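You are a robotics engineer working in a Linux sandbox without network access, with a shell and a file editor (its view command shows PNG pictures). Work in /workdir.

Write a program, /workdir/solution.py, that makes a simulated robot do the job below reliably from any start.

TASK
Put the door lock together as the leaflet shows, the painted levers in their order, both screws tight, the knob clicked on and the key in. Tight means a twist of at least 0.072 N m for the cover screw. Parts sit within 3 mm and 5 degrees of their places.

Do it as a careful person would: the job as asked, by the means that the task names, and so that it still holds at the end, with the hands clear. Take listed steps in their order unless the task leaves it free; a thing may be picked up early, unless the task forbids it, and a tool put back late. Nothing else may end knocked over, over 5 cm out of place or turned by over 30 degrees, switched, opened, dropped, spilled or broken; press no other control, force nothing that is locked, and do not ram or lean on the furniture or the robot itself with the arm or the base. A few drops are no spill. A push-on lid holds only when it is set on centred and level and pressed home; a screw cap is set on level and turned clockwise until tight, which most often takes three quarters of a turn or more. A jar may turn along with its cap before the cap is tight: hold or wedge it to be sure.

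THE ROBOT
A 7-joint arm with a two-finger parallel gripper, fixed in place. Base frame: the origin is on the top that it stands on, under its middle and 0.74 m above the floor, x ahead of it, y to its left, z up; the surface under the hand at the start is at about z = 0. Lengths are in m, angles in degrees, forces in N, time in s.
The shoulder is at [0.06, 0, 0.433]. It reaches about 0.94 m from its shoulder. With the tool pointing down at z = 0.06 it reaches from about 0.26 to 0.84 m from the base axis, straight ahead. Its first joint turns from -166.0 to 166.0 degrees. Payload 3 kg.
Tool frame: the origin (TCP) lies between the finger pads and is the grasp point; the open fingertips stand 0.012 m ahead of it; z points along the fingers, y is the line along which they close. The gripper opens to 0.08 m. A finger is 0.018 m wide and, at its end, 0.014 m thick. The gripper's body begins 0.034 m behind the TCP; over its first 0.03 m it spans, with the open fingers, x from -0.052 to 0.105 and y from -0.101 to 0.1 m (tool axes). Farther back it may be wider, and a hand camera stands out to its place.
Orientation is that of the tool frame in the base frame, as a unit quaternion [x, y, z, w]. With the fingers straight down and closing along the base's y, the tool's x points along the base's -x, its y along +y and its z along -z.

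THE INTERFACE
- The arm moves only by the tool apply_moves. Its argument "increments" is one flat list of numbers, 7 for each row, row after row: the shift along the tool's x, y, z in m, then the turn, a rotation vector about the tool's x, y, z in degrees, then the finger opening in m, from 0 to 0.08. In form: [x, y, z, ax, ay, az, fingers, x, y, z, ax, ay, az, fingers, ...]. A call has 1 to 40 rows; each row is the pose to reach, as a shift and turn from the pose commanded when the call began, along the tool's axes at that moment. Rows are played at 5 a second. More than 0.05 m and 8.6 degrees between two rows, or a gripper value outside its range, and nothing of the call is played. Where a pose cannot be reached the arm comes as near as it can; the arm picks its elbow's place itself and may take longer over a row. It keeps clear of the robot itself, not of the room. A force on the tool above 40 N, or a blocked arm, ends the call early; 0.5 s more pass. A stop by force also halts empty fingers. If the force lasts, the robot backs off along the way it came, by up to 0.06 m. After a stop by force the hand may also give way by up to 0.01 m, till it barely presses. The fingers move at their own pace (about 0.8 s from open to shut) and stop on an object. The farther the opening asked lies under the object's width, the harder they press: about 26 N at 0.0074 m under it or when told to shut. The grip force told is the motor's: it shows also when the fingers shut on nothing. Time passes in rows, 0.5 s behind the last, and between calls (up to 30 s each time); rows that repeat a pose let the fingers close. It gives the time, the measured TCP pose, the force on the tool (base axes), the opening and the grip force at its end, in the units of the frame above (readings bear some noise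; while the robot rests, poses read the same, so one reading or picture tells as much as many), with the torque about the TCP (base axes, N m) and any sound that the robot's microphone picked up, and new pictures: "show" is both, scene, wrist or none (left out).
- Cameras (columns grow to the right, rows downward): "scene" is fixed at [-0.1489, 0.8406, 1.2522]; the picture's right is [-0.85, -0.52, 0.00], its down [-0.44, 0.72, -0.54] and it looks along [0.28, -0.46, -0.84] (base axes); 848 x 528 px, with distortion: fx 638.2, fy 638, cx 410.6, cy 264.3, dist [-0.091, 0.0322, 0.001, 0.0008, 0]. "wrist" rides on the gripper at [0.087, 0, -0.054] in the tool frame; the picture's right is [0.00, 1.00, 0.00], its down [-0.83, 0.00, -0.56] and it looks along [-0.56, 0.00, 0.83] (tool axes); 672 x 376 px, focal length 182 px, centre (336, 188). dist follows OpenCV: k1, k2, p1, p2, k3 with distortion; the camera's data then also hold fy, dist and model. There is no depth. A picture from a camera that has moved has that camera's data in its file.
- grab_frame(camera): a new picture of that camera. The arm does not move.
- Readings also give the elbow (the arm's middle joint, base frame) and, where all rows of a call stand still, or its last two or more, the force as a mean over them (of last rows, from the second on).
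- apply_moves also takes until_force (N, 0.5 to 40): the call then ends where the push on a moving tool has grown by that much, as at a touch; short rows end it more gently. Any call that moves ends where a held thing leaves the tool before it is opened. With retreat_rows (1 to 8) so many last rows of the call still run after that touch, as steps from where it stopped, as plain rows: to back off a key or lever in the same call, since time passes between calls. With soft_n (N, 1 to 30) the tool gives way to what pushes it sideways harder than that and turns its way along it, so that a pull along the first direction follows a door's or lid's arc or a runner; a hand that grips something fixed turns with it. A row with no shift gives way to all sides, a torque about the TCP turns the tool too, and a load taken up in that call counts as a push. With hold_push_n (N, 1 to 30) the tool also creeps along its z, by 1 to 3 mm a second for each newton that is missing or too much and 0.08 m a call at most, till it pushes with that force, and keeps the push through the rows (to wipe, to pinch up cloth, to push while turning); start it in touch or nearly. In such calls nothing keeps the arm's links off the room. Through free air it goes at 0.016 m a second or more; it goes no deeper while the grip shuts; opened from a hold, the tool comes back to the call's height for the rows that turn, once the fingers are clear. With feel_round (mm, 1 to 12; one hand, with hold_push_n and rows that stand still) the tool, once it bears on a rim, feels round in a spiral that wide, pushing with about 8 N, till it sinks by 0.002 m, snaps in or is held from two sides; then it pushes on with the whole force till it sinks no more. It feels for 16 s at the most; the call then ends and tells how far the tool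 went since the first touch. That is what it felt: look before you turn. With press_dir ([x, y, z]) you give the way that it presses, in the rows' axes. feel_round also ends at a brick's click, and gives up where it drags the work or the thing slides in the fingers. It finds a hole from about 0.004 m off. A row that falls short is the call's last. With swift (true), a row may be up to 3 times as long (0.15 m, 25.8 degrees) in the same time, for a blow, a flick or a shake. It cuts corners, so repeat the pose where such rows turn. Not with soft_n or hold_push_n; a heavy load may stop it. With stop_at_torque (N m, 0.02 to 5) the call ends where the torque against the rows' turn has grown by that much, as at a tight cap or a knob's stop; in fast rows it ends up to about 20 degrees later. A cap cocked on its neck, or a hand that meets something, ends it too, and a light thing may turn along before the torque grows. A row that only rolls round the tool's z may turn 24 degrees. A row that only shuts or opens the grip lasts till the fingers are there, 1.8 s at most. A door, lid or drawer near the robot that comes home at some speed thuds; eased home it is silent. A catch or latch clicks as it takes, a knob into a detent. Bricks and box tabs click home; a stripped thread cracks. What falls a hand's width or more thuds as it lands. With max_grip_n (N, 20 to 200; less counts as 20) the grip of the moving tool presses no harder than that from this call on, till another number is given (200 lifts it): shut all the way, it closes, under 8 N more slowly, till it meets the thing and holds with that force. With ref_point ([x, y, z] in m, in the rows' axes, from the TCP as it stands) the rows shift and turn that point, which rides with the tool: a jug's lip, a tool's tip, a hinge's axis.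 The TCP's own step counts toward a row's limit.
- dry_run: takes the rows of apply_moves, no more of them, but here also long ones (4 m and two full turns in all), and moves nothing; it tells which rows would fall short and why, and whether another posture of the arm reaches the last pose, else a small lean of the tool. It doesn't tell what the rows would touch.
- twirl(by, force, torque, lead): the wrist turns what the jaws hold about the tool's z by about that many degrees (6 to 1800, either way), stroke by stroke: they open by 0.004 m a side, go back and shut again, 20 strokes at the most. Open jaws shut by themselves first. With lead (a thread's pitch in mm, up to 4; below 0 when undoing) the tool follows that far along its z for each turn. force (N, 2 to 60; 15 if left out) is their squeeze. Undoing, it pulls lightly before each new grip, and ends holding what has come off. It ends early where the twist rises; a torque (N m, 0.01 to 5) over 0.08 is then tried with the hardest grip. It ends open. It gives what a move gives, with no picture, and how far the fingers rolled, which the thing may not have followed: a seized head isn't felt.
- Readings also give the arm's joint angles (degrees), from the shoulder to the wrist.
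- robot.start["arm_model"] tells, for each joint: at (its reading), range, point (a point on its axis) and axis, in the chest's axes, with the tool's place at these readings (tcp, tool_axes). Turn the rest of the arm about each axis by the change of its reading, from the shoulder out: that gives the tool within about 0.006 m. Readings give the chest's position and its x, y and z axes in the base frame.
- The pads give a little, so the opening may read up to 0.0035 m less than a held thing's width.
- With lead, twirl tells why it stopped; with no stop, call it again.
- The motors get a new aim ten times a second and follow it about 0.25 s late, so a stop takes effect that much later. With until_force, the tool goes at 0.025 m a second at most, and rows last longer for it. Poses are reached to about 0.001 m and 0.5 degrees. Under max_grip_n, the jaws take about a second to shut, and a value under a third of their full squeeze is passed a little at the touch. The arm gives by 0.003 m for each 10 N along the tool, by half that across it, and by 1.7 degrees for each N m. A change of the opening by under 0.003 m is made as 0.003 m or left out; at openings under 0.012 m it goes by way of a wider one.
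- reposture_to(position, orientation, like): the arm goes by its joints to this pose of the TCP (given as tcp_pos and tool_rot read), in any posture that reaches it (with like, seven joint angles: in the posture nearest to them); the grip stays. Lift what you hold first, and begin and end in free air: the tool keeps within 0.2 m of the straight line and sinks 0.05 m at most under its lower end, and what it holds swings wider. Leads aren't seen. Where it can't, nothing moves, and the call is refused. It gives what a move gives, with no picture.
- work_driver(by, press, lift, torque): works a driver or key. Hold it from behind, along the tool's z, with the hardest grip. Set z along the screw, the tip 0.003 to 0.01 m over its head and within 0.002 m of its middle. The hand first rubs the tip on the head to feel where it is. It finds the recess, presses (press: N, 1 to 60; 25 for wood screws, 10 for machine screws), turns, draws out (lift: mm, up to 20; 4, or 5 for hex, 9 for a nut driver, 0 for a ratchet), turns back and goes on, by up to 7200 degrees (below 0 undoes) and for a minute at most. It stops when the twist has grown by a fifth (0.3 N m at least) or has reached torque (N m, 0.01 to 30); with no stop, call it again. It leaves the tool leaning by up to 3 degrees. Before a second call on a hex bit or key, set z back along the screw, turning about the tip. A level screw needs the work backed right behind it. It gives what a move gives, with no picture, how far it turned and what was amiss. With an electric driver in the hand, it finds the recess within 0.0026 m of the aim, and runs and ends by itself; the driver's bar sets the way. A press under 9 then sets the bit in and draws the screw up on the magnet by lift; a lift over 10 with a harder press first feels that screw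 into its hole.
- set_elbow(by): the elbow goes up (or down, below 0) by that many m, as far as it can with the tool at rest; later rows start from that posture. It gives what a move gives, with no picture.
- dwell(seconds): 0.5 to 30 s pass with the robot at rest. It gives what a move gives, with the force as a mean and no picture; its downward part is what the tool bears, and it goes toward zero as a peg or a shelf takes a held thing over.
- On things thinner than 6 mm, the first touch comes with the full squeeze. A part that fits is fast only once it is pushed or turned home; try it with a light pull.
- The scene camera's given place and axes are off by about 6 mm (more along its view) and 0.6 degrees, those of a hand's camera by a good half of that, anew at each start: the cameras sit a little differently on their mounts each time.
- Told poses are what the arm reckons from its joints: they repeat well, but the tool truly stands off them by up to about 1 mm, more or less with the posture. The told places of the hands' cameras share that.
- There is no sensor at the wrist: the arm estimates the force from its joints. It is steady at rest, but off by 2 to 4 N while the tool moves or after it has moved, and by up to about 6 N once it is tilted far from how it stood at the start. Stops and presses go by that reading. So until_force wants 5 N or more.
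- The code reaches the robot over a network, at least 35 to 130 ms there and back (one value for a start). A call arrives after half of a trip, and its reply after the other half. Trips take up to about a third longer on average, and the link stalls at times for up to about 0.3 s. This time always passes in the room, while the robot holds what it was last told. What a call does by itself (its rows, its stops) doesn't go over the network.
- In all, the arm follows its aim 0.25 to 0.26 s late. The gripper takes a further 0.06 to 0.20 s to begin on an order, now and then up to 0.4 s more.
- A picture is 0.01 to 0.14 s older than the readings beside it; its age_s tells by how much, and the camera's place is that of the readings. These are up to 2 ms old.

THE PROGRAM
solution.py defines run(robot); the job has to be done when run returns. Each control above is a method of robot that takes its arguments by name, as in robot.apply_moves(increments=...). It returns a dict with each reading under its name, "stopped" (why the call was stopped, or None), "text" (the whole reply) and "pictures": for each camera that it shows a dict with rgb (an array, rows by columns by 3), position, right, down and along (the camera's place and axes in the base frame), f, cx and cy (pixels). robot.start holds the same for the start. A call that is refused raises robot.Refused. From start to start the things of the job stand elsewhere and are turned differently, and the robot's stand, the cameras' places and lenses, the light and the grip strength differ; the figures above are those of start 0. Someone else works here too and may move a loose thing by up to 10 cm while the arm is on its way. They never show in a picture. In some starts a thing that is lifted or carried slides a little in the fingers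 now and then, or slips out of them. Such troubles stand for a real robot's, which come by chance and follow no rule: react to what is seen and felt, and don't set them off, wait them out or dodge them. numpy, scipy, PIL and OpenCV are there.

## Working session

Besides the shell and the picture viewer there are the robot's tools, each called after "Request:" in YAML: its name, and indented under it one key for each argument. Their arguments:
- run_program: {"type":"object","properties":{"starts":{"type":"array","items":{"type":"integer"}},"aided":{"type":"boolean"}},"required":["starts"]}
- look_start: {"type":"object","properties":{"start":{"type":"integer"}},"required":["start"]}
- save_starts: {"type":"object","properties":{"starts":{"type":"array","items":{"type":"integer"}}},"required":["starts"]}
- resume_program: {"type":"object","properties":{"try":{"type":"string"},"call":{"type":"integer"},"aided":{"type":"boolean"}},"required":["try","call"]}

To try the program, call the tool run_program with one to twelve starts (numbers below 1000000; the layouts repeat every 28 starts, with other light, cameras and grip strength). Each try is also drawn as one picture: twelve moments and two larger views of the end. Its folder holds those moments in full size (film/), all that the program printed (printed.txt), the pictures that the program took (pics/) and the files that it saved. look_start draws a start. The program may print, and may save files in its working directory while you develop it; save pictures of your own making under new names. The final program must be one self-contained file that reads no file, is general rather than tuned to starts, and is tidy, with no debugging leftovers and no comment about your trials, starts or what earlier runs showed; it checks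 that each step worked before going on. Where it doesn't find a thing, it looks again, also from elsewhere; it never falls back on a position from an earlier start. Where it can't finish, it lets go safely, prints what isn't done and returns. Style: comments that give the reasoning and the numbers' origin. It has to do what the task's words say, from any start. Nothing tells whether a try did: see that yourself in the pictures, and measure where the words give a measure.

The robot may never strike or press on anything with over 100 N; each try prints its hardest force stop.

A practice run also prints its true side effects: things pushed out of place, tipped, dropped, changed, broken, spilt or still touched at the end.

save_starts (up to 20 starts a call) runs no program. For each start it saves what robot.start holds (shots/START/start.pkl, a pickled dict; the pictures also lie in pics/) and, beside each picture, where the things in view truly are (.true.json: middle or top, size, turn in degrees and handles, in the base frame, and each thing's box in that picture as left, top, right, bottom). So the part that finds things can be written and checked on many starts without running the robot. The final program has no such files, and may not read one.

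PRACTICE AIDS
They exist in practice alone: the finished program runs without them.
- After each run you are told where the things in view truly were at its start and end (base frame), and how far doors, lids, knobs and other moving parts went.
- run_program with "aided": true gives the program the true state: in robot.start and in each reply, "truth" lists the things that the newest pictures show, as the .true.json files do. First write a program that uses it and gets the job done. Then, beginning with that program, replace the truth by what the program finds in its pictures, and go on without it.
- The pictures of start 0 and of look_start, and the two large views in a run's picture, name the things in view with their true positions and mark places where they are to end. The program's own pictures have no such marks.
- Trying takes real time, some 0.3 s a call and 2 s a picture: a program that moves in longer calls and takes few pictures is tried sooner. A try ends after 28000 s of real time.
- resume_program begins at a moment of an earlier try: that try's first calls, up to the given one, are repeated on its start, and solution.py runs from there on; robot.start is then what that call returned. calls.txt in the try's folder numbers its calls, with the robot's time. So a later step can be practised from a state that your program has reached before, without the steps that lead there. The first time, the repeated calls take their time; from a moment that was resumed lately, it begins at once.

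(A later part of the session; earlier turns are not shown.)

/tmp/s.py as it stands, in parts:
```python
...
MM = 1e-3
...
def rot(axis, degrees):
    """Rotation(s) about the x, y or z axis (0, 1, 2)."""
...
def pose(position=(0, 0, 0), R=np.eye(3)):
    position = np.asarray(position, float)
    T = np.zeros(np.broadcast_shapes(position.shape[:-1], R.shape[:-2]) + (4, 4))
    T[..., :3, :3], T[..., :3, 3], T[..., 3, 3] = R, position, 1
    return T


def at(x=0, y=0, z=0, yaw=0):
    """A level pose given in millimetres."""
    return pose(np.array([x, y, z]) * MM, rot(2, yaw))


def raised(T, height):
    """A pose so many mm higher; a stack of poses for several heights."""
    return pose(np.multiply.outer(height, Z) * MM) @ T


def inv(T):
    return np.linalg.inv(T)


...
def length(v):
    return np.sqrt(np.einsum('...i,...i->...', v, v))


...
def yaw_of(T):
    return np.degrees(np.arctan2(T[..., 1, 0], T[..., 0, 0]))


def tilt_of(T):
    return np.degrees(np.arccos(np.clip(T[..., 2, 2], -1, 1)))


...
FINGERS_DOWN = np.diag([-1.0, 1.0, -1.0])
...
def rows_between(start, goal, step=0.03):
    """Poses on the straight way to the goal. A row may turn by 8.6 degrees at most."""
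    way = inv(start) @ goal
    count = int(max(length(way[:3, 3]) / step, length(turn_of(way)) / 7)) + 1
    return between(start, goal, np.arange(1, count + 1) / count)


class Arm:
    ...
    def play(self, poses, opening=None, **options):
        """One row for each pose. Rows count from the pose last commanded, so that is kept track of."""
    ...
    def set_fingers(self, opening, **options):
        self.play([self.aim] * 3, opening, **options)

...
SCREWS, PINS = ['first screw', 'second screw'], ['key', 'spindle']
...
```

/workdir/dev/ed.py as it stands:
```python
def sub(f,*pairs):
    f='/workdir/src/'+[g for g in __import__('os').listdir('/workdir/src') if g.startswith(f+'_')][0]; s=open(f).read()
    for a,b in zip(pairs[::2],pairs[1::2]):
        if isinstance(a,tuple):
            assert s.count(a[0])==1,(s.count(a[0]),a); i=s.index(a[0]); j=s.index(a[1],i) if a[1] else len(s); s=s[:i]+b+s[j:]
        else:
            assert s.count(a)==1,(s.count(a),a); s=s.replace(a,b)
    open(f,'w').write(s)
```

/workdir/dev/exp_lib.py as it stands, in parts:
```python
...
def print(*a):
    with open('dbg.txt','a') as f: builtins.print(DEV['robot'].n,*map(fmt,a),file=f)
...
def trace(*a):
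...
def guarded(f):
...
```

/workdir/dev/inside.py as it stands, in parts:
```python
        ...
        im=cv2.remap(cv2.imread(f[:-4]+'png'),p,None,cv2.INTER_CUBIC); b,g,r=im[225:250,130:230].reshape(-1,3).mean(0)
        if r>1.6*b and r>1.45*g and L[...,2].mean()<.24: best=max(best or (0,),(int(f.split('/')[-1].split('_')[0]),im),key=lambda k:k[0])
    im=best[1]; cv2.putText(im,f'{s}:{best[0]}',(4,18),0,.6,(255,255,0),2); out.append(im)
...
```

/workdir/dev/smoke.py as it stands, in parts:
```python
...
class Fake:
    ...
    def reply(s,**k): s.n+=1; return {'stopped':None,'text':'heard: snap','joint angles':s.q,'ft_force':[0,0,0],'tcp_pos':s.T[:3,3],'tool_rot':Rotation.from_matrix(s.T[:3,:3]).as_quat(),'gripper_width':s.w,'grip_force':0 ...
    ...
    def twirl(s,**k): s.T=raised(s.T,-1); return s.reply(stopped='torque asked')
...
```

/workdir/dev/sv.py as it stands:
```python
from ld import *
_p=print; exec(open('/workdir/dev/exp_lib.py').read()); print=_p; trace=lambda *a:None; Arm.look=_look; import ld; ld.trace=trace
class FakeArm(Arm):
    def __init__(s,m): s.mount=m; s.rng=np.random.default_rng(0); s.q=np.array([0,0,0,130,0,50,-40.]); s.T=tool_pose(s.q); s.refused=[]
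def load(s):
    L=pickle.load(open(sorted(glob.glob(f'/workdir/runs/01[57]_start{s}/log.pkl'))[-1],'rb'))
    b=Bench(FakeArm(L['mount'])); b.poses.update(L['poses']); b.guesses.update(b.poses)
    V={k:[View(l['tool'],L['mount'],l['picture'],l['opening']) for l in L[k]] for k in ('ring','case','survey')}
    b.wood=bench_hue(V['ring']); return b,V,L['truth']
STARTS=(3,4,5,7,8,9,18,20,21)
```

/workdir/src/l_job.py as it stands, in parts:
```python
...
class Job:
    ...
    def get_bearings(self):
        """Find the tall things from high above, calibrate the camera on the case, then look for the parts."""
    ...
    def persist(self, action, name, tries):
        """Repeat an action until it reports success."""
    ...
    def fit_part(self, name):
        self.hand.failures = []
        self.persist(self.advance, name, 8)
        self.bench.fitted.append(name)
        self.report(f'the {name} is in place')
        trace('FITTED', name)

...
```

```bash
cd /workdir/dev; sed -i 's/if r>1.6\*b and/if r>1.6*b and r>1.45*g and/' inside.py; python inside.py 026 "{140:(.315,.185,-90),141:(.315,.185,-90),142:(.315,.135,-90),145:(.283,-.162,-135),146:(.315,.385,-90)}"; cat ../runs/027_start125/dbg.txt | cut -c1-260 | tail -50
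```

```text
246 X 0 stroke 0.6 0.13 t=480 h=0.8 d= [-0.7 0] tilt=0.3 q7=54.1 w=7.5 g= 34.2 F= [-4.8 -0.2 1.6] tz= 0.01 yaw= [] None 
249 X 0 shut t=486 h=0.6 d= [-0.5 0.5] tilt=0.1 q7=5.1 w=7.5 g= 33.7 F= [-4.7 0.1 0.6] tz= -0.11 yaw= None None 
251 X 0 stroke 0.6 0.13 t=487 h=0.6 d= [-0.5 0.4] tilt=0.3 q7=7.0 w=7.5 g= 34.0 F= [-1.4 0.1 0.2] tz= -0.1 yaw= [(164.0, 0.044)] stopped in row 2: the torque grew by the 
253 X 0 opened t=489 h=0.6 d= [-0.5 0.4] tilt=0.3 q7=7.1 w=14.4 g= 0.0 F= [-1.5 -0.4 0.1] tz= -0.02 yaw= [(164.0, 0.044)] None 
254 X 0 free? t=491 h=0.6 d= [-0.8 0.8] tilt=0.4 q7=-9.3 w=14.4 g= 0.0 F= [-1.2 -1.4 -0.1] tz= -0.03 yaw= None stopped in row 6: the torque grew by the 
259 X 0 undone t=498 h=0.8 d= [-0.6 0.3] tilt=0.2 q7=-7.3 w=7.5 g= 33.4 F= [-2 3.5 1.8] tz= 0.1 yaw= [(-147.0, 0.044)] None 
262 X 0 shut t=503 h=0.2 d= [-0.5 -0.1] tilt=0.2 q7=-1.0 w=7.8 g= 33.6 F= [-3.8 -0.2 1.9] tz= -0.07 yaw= None None 
264 X 0 stroke 0.2 0.1 t=506 h=0.1 d= [-0.7 -0.1] tilt=0.1 q7=28.1 w=7.8 g= 34.0 F= [-0.8 1 -1.9] tz= 0.03 yaw= [(-180.0, 0.044)] stopped in row 9: the torque grew by the 
266 X 0 opened t=508 h=0.1 d= [-0.7 -0.1] tilt=0.1 q7=28.2 w=13.8 g= 0.1 F= [-0.7 0.7 -1.7] tz= 0.02 yaw= [(-180.0, 0.044)] None 
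267 X 0 free? t=509 h=0.2 d= [-1.2 0] tilt=0.2 q7=17.8 w=13.8 g= 0.1 F= [-1.2 0.5 0.8] tz= 0.01 yaw= None stopped in row 5: the torque grew by the 
272 X 0 undone t=516 h=0.2 d= [-0.8 0.9] tilt=0.0 q7=-4.7 w=7.8 g= 34.1 F= [-1.1 1.4 1.5] tz= -0.05 yaw= [(-132.0, 0.044)] None 
275 X 0 shut t=521 h=1.8 d= [-0.5 0.3] tilt=0.2 q7=-0.8 w=7.2 g= 34.3 F= [-1.7 -0.5 -1.5] tz= -0.09 yaw= None None 
277 X 0 limit 2 t=524 h=1.6 d= [-0.4 0.4] tilt=0.3 q7=52.1 w=7.2 g= 34.0 F= [-3.2 0.4 -0.4] tz= -0.17 yaw= [] None 
280 X 0 shut t=530 h=2.0 d= [-0.6 -0.3] tilt=0.1 q7=6.2 w=7.5 g= 33.9 F= [-4.5 -1 0.6] tz= -0.08 yaw= None None 
282 X 0 limit 1.5 t=534 h=1.9 d= [-0.6 0.1] tilt=0.1 q7=59.3 w=7.5 g= 34.1 F= [-2.1 4 0.8] tz= 0.1 yaw= [] None 
285 X 0 shut t=540 h=1.1 d= [-0.5 0.1] tilt=0.4 q7=5.3 w=7.2 g= 34.0 F= [-3.6 0.8 1.9] tz= -0.01 yaw= None None 
287 X 0 limit 1 t=544 h=1.1 d= [-0.5 0.2] tilt=0.0 q7=60.1 w=7.2 g= 34.4 F= [-2.9 4.1 0.3] tz= 0.01 yaw= [] None 
290 X 0 shut t=550 h=0.7 d= [-0.5 -0.1] tilt=0.3 q7=7.0 w=7.5 g= 34.3 F= [-2.5 1.3 1.1] tz= -0.06 yaw= None None 
292 X 0 limit 0.5 t=554 h=0.9 d= [-0.5 0.1] tilt=0.1 q7=60.1 w=7.2 g= 34.0 F= [-4.6 3.2 1.6] tz= -0.06 yaw= [] None 
301 straddle second screw [-0.5 -0.8 -2.2] 59.6 True
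302 X 1 begin t=567 h=0.0 d= [0 0] tilt=0.1 q7=34.8 w=20.4 g= 0.1 F= [-1.9 0.2 -0.7] tz= -0.11 yaw= [(150.0, 0.048)] stopped in row 19: the force on the tool 
303 Traceback (most recent call last):
  File "solution.py", line 2696, in run
    try: f(DEV['robot'])
         ~^^^^^^^^^^^^^^
  File "solution.py", line 2743, in main
    for k in range(3): tw(4.3-k,540)
                       ~~^^^^^^^^^^^
  File "solution.py", line 2739, in tw
    r=arm.twirl(by=by,torque=.1,lead=.05); show('twirl %d'%r); return 'asked' in str(arm.stopped)
  File "solution.py", line 921, in twirl
    self.note(self.robot.twirl(force=25, **options))
              ~~~~~~~~~~~~~~~~^^^^^^^^^^^^^^^^^^^^^
  File "solution.py", line 2674, in f
    try: r=getattr(s.r,name)(**k)
           ~~~~~~~~~~~~~~~~~^^^^^
           ~~~~~~~~~~~~^^
    nap()
    ~~~^^
       ~~~~~~~~~~~~~^^^^^^^^^^^^^^^^^^^^
  File "solution.py", line 2692, in late
    def late(*a): raise KeyboardInterrupt('watchdog')
                  ^^^^^^^^^^^^^^^^^^^^^^^^^^^^^^^^^^^
KeyboardInterrupt: watchdog
```

View /workdir/v/a.png

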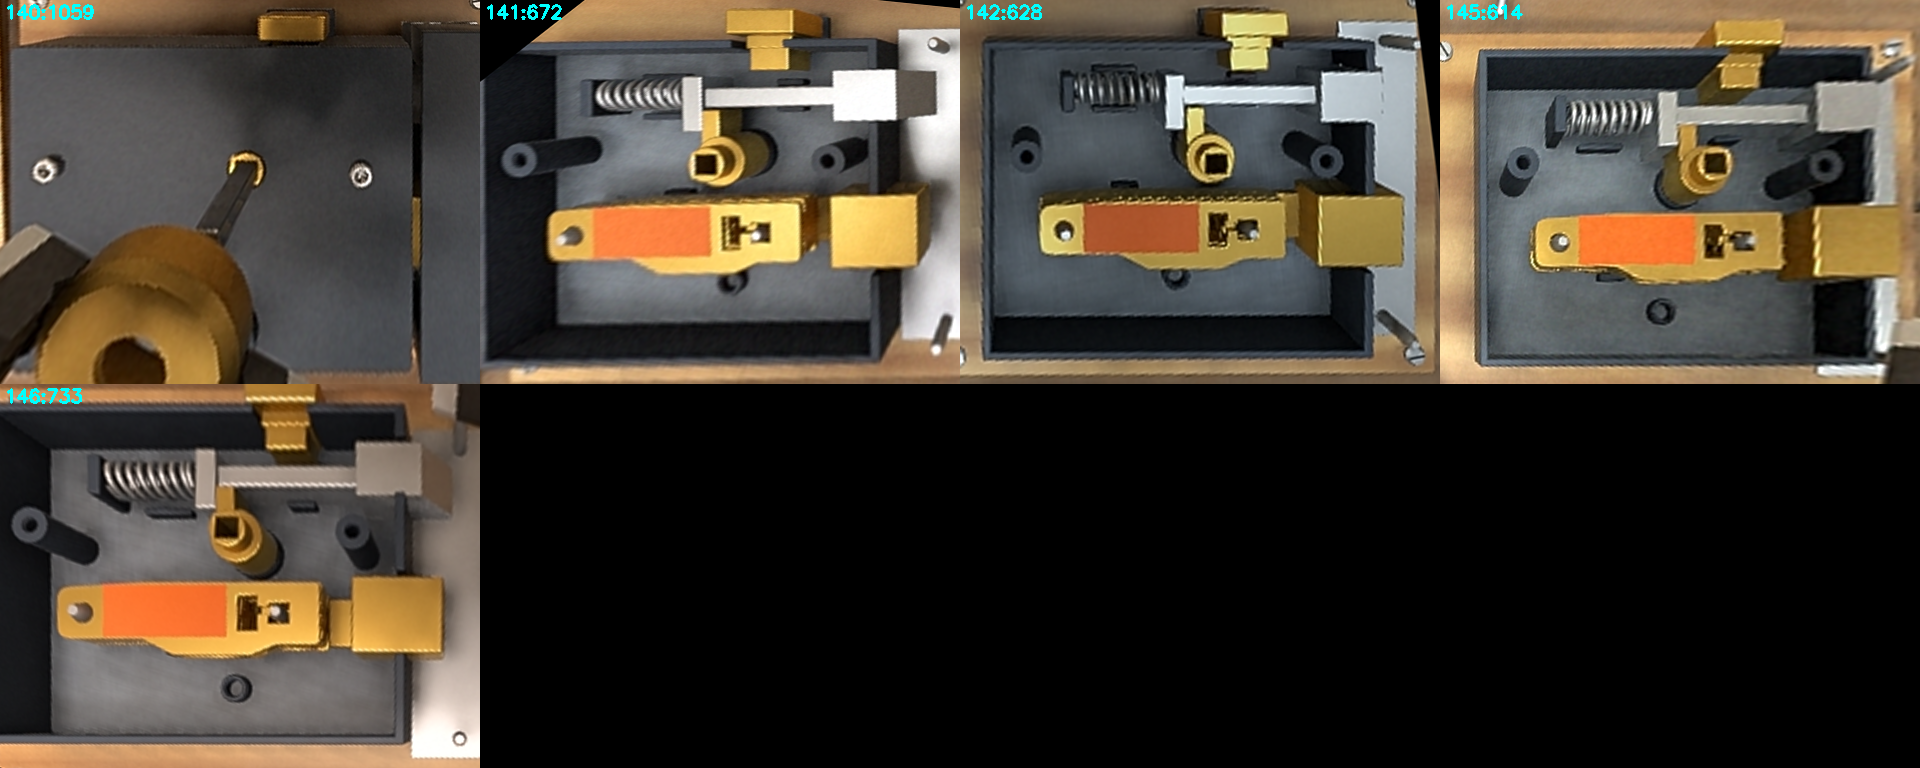

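```bash
cd /workdir; grep -a "twirl\|begin" runs/027_start125/dbg.txt | cut -c1-220; grep -a twirl runs/027_start125/trace.txt | cut -c1-420; grep -ah "^[0-9]* twirl" runs/02[45]_start12[3-6]/dbg.txt | cut -c1-200 | head -50; cat dev/mk.sh dev/fin.sh; grep -n "def raised\|def pose\|def at\|def yaw_of\|def upright\|def level" -A4 src/a_*.py; grep -n "def play" -A22 src/f_arm.py
```

```text
157 X 0 begin t=218 h=0.0 d= [0 0] tilt=0.1 q7=-174.0 w=19.8 g= 0.0 F= [-1.1 0.8 0.1] tz= -0.11 yaw= [] stopped in row 19: the force on the tool 
160 X 0 twirl 540 t=248 h=3.1 d= [-0.6 0.2] tilt=0.3 q7=-33.3 w=15.0 g= 0.1 F= [-1.5 -0.9 -0.4] tz= -0.09 yaw= [] None 
163 X 0 twirl 540 t=288 h=1.7 d= [-0.7 0.2] tilt=0.9 q7=-33.6 w=15.0 g= 0.0 F= [-0.6 -1.5 -0.3] tz= -0.08 yaw= [] None 
166 X 0 twirl 540 t=328 h=1.4 d= [-0.5 0] tilt=1.5 q7=-30.4 w=15.6 g= 0.0 F= [-0.7 1.2 2.2] tz= 0.11 yaw= [] None 
169 X 0 twirl 540 t=367 h=1.1 d= [-0.5 -0.4] tilt=2.1 q7=-31.2 w=15.6 g= 0.1 F= [-1.2 0 -0.8] tz= 0.01 yaw= [] None 
172 X 0 twirl 180 t=397 h=1.2 d= [-0.9 -0.1] tilt=2.5 q7=-29.8 w=14.4 g= 0.0 F= [-1.6 0.2 -0.9] tz= 0.05 yaw= [] None 
175 X 0 twirl 12 t=409 h=1.0 d= [-0.6 -0.4] tilt=2.1 q7=-17.8 w=14.7 g= 0.0 F= [0.3 1 -0.2] tz= -0.04 yaw= [(151.0, 0.044)] the twist at the wrist rose to the torqu 
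302 X 1 begin t=567 h=0.0 d= [0 0] tilt=0.1 q7=34.8 w=20.4 g= 0.1 F= [-1.9 0.2 -0.7] tz= -0.11 yaw= [(150.0, 0.048)] stopped in row 19: the force on the tool 
    r=arm.twirl(by=by,torque=.1,lead=.05); show('twirl %d'%r); return 'asked' in str(arm.stopped)
  File "solution.py", line 921, in twirl
    self.note(self.robot.twirl(force=25, **options))
159 30.3s twirl {'force': 25, 'by': 540, 'torque': 0.1, 'lead': 0.05} -> t=248.4 p=[0.333, 0.047, 0.0627] F=[-1.5, -0.9, -0.4] w=0.015 q=[-30, 34, 19, 152, -115, 11, -33]  
162 47.7s twirl {'force': 25, 'by': 540, 'torque': 0.1, 'lead': 0.05} -> t=287.9 p=[0.3329, 0.047, 0.0613] F=[-0.6, -1.5, -0.3] w=0.015 q=[-33, 35, 21, 152, -114, 12, -34]  
165 70.7s twirl {'force': 25, 'by': 540, 'torque': 0.1, 'lead': 0.05} -> t=327.9 p=[0.3331, 0.0468, 0.061] F=[-0.7, 1.2, 2.2] w=0.0156 q=[-31, 35, 19, 152, -116, 10, -30]  
168 69.9s twirl {'force': 25, 'by': 540, 'torque': 0.1, 'lead': 0.05} -> t=367.4 p=[0.3331, 0.0464, 0.0607] F=[-1.2, 0.0, -0.8] w=0.0156 q=[-33, 35, 21, 152, -116, 11, -31]  
171 51.7s twirl {'force': 25, 'by': 180, 'torque': 0.1, 'lead': 0.05} -> t=396.8 p=[0.3327, 0.0467, 0.0608] F=[-1.6, 0.2, -0.9] w=0.0144 q=[-32, 35, 20, 151, -118, 10, -30]  
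174 33.5s twirl {'force': 25, 'by': 180, 'torque': 0.1, 'lead': 0.05} -> t=409.3 p=[0.333, 0.0464, 0.0606] F=[0.3, 1.0, -0.2] w=0.0147 q=[-36, 36, 22, 152, -116, 12, -18] the twist at the wrist rose to the torque asked for 
859 twirl first screw 540.0 4.5 3.1 14.9 1347.7 None
861 twirl first screw 1080.0 3.6 3.4 15.6 1388.5 None
863 twirl first screw 1620.0 2.7 2.6 14.7 1428.6 None
865 twirl first screw 2160.0 1.8 1.4 14.5 1468.3 None
867 twirl first screw 2430.0 1.2 1.9 14.4 1496.8 None
869 twirl first screw 2700.0 1.2 2.3 14.4 1525.4 None
871 twirl first screw 2970.0 1.2 2.2 14.5 1564.8 None
873 twirl first screw 2988.0 1.2 1.2 14.5 1585.4 the twist at the wrist rose to the torque asked for
884 twirl second screw 540.0 4.5 3.4 14.9 1638.2 None
886 twirl second screw 1080.0 3.6 2.2 14.9 1677.9 None
888 twirl second screw 1620.0 2.7 2.4 14.4 1717.6 None
890 twirl second screw 2160.0 1.8 1.1 14.5 1756.5 None
892 twirl second screw 2179.0 1.2 1.0 14.5 1769.5 the twist at the wrist rose to the torque asked for
874 twirl first screw 540.0 4.5 3.5 14.8 1340.1 None
876 twirl first screw 1080.0 3.6 2.5 14.8 1380.6 None
878 twirl first screw 1620.0 2.7 1.1 14.7 1420.0 None
880 twirl first screw 2160.0 1.8 0.9 14.5 1459.3 None
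882 twirl first screw 2298.0 1.2 0.7 14.5 1486.0 the twist at the wrist rose to the torque asked for
895 twirl second screw 540.0 4.5 3.5 14.8 1543.3 None
897 twirl second screw 1080.0 3.6 2.5 14.7 1582.7 None
899 twirl second screw 1620.0 2.7 2.0 15.3 1622.6 None
901 twirl second screw 2160.0 1.8 1.0 14.8 1685.2 None
903 twirl second screw 2209.0 1.2 0.9 15.2 1700.3 the twist at the wrist rose to the torque asked for
713 twirl first screw 540.0 4.5 3.2 15.0 1113.6 None
715 twirl first screw 1080.0 3.6 3.5 15.3 1151.9 None
717 twirl first screw 1620.0 2.7 1.2 14.7 1190.9 None
719 twirl first screw 2160.0 1.8 1.2 14.4 1230.2 None
721 twirl first screw 2206.0 1.2 1.1 14.4 1245.5 the twist at the wrist rose to the torque asked for
732 twirl second screw 540.0 4.5 3.5 14.7 1298.0 None
734 twirl second screw 1080.0 3.6 2.4 15.0 1337.6 None
736 twirl second screw 1620.0 2.7 1.6 15.0 1376.9 None
738 twirl second screw 2160.0 1.8 1.3 15.6 1416.3 None
740 twirl second screw 2386.0 1.2 1.3 14.4 1446.4 the twist at the wrist rose to the torque asked for
#!/bin/sh
# usage: mk.sh extra files...
cd /workdir; for f in src/[a-z]_*.py "$@"; do cat $f; echo; echo; done > solution.py; python3 -c "import time;t=time.time();import solution;print(time.time()-t)"
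#!/bin/sh
cd /workdir; for f in src/[a-z]_*.py; do cat $f; echo; echo; done | grep -v '^ *trace(' | grep -v '# trace$' > /tmp/s.py
python3 - <<'E'
import ast,re,collections
s=open('/tmp/s.py').read().rstrip()+'\n'; open('/workdir/solution.py','w').write(s)
assert 'trace' not in s
t=ast.parse(s)
words=collections.Counter(n.id if isinstance(n,ast.Name) else n.attr for n in ast.walk(t) if isinstance(n,(ast.Name,ast.Attribute)) and isinstance(n.ctx,ast.Load))
for n in ast.walk(t):
    if isinstance(n,(ast.FunctionDef,ast.ClassDef)) and not words[n.name] and n.name not in('run','__init__'): print('unused def',n.name)
    if isinstance(n,ast.alias) and not words[n.asname or n.name]: print('unused import',n.name)
    if isinstance(n,ast.Attribute) and isinstance(n.ctx,ast.Store) and not words[n.attr]: print('unused attr',n.attr)
    if isinstance(n,(ast.FunctionDef,ast.Module)):
        L={m.id for m in ast.walk(n) if isinstance(m,ast.Name) and isinstance(m.ctx,ast.Load)}
        S={m.id for m in ast.walk(n) if isinstance(m,ast.Name) and isinstance(m.ctx,ast.Store)}|({a.arg for a in n.args.args} if hasattr(n,'args') else set())
        if S-L-{'_','self'}: print('unused',getattr(n,'name','module'),S-L-{'_','self'})
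import symtable,builtins
top=symtable.symtable(s,'s','exec'); G={x.get_name() for x in top.get_symbols() if x.is_assigned() or x.is_imported() or x.is_namespace()}
def go(tb):
    for x in tb.get_symbols():
        if x.is_global() and x.get_name() not in G and not hasattr(builtins,x.get_name()): print('undefined',x.get_name())
    for c in tb.get_children(): go(c)
go(top)
print('long',[(i+1,len(l)) for i,l in enumerate(s.splitlines()) if len(l)>120],'lines',s.count('\n'))
import solution
E
51:def pose(position=(0, 0, 0), R=np.eye(3)):
52-    position = np.asarray(position, float)
53-    T = np.zeros(np.broadcast_shapes(position.shape[:-1], R.shape[:-2]) + (4, 4))
54-    T[..., :3, :3], T[..., :3, 3], T[..., 3, 3] = R, position, 1
55-    return T
--
58:def at(x=0, y=0, z=0, yaw=0):
59-    """A level pose given in millimetres."""
60-    return pose(np.array([x, y, z]) * MM, rot(2, yaw))
61-
62-
63:def raised(T, height):
64-    """A pose so many mm higher; a stack of poses for several heights."""
65-    return pose(np.multiply.outer(height, Z) * MM) @ T
66-
67-
--
94:def yaw_of(T):
95-    return np.degrees(np.arctan2(T[..., 1, 0], T[..., 0, 0]))
96-
97-
98-def tilt_of(T):
44:    def play(self, poses, opening=None, **options):
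45-        """One row for each pose. Rows count from the pose last commanded, so that is kept track of."""
46-        self.opening = self.opening if opening is None else float(np.clip(opening, 0, 0.08))
47-        steps = inv(self.aim) @ np.array(poses)
48-        rows = np.c_[steps[:, :3, 3], turn_of(steps), np.full(len(steps), self.opening)]
49-        try:
50-            self.note(self.robot.apply_moves(increments=rows.ravel().tolist(), **options))
51-        except self.robot.Refused as refusal:
52-            raise Setback(f'a move was refused ({refusal})') from refusal
53-        self.aim = self.T if self.stopped else poses[-1]
54-
55-    def line(self, goal, step=0.03, **options):
56-        poses = rows_between(self.aim, goal, step)
57-        for start in range(0, len(poses), 40):
58-            self.play(poses[start:start + 40], **options)
59-            if self.stopped:
60-                break
61-
62-    def move(self, goal, step=0.03, **options):
63-        """A straight move on which nothing should be met."""
64-        self.line(goal, step, **options)
65-        if self.stopped or length((self.T - goal)[:3, 3]) > 6 * MM:
66-            self.aim = self.T
```

```bash
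cd /workdir; cp -r src src_bak7; cd dev; python3 - <<'E'
from ed import sub
sub('l',
'''        """Turn the straddled screw in by its head, to 0.1 N m (0.072 is asked). Tells whether it came tight."""
        arm, cover = self.arm, self.arm.T[2, 3] / MM
        lowest, clear = 1.1, 0.5
        for _ in range(14):
''',
'''        """Turn the straddled screw in by its head, past the 0.072 N m asked. Tells whether it came tight."""
        arm, centre, cover = self.arm, self.arm.T[:2, 3], self.arm.T[2, 3] / MM
        lowest, clear = 1.1, 0.5
        for _ in range(16):
''',
'''            # The height is set anew for each call; the token lead only makes the call tell why it stopped.
''',
'''            # The hand creeps and leans as it twirls, so it is set level and at its height anew for each call.
''',
'''            arm.play([raised(arm.aim, height - arm.T[2, 3] / MM)] * 2, max(arm.width, 15 * MM))
            self.turned[name] += arm.twirl(by=540 if turned < 2000 else 180, torque=0.1, lead=0.05)
            trace('twirl', name, self.turned[name], height - cover, arm.T[2, 3] / MM - cover, arm.width / MM, arm.reply['clock'], arm.stopped)
''',
'''            level = pose([*centre, height * MM], rot(2, yaw_of(arm.T) + 180) @ FINGERS_DOWN)
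            arm.play([*rows_between(arm.aim, level), level], max(arm.width, 15 * MM))
            trace('set', height - cover, arm.T[2, 3] / MM - cover, 180 - tilt_of(arm.T))
            # The pads slide on the head at about 23 N, or 0.1 N m, so a smaller margin is taken where they keep on
            # slipping. The token lead only makes the call tell why it stopped.
            torque = 0.1 if turned < 2650 else 0.085
            self.turned[name] += arm.twirl(by=540 if turned < 2000 else 90, torque=torque, lead=0.05)
            trace('twirl', name, self.turned[name], str(torque), 'h', arm.T[2, 3] / MM - cover, (arm.T[:2, 3] - centre) / MM, 180 - tilt_of(arm.T), 'q7', arm.q[6], arm.width / MM, arm.reply['clock'], arm.stopped)
''',
'self.persist(self.tighten, screw, 3)','self.persist(self.tighten, screw, 5)')
E
cat > exp6.py <<'E'
LIMIT=1700
def main(robot):
    j=Job(robot); arm=j.arm
    j.get_bearings()
    for n in ['cover']+SCREWS: j.fit_part(n)
    turn=j.turn_in
    def probe(name):
        cover=arm.T[2,3]/MM; xy=arm.T[:2,3].copy()
        ok=turn(name)
        if not ok: return ok
        def level_at(h,turned=0): return pose([*xy,(cover+h)*MM],rot(2,yaw_of(arm.aim)+180-turned)@FINGERS_DOWN)
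        def yaw(): return [(t['yaw'],t['centre'][2]) for t in robot.grab_frame(camera='wrist').get('truth',[]) if t['name']=='cover screw' and length(np.array(t['centre'][:2])-xy)<.01]
        def fx(): return float(arm.force@arm.T[:3,0])
        y0=yaw()
        T=level_at(.7); arm.play([T,T],14*MM); arm.play([arm.aim]*6,0); T0=arm.T; o=['%.1f'%fx()]; g=arm.reply['grip_force']
        arm.play([T@at(yaw=v) for v in np.linspace(4,32,8)]); arm.set_fingers(14*MM); y1=yaw()
        arm.play([*rows_between(arm.aim,T@at(-2)),T@at(-2)]); arm.play([arm.aim]*6,0); T0=arm.T; o=['%.1f'%fx()]
        for k in range(4):
            arm.play([arm.aim@at(v) for v in (1,2,3)]); d=(inv(T0)@arm.T)[0,3]/MM; o.append('%.1fmm:%.1fN'%(d,fx()))
            if arm.stopped or d>1.2: break
        print('PROBE',name,j.turned[name],'yaw',y0,y1,'grip',g,'h=%.1f'%(T0[2,3]/MM-cover),*o)
        arm.play([T@at(-2+d)]*2)
        return ok
    j.turn_in=probe
    for n in SCREWS: j.persist(j.tighten,n,5); j.tight.append(n)
    print('DONE',time.time()-T0)
run=guarded(main)
E
./mk.sh && timeout 200 python3 smoke.py 3 2>&1 | tail -4 | cut -c1-200; ./mk.sh dev/exp_lib.py dev/exp6.py; grep -n "def rows_between" -A12 ../src/*.py
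```

```text
1.6983833312988281
961 s: setback with the first screw: the first screw did not come tight.
999 s: setback with the first screw: the first screw did not come tight.
no way on with the first screw
3 calls 897 pics 178 sim 999 cpu 28
1.7092242240905762
../src/f_arm.py:17:def rows_between(start, goal, step=0.03):
../src/f_arm.py-18-    """Poses on the straight way to the goal. A row may turn by 8.6 degrees at most."""
../src/f_arm.py-19-    way = inv(start) @ goal
../src/f_arm.py-20-    count = int(max(length(way[:3, 3]) / step, length(turn_of(way)) / 7)) + 1
../src/f_arm.py-21-    return between(start, goal, np.arange(1, count + 1) / count)
../src/f_arm.py-22-
../src/f_arm.py-23-
../src/f_arm.py-24-class Arm:
../src/f_arm.py-25-    def __init__(self, robot):
../src/f_arm.py-26-        self.robot, self.rng, self.mount = robot, np.random.default_rng(0), TOLD_MOUNT
../src/f_arm.py-27-        self.note(robot.start)
../src/f_arm.py-28-        self.aim, self.opening = self.T, min(self.width, 0.08)
../src/f_arm.py-29-        self.load, self.refused, self.gaps = np.zeros((0, 4)), [], []
```

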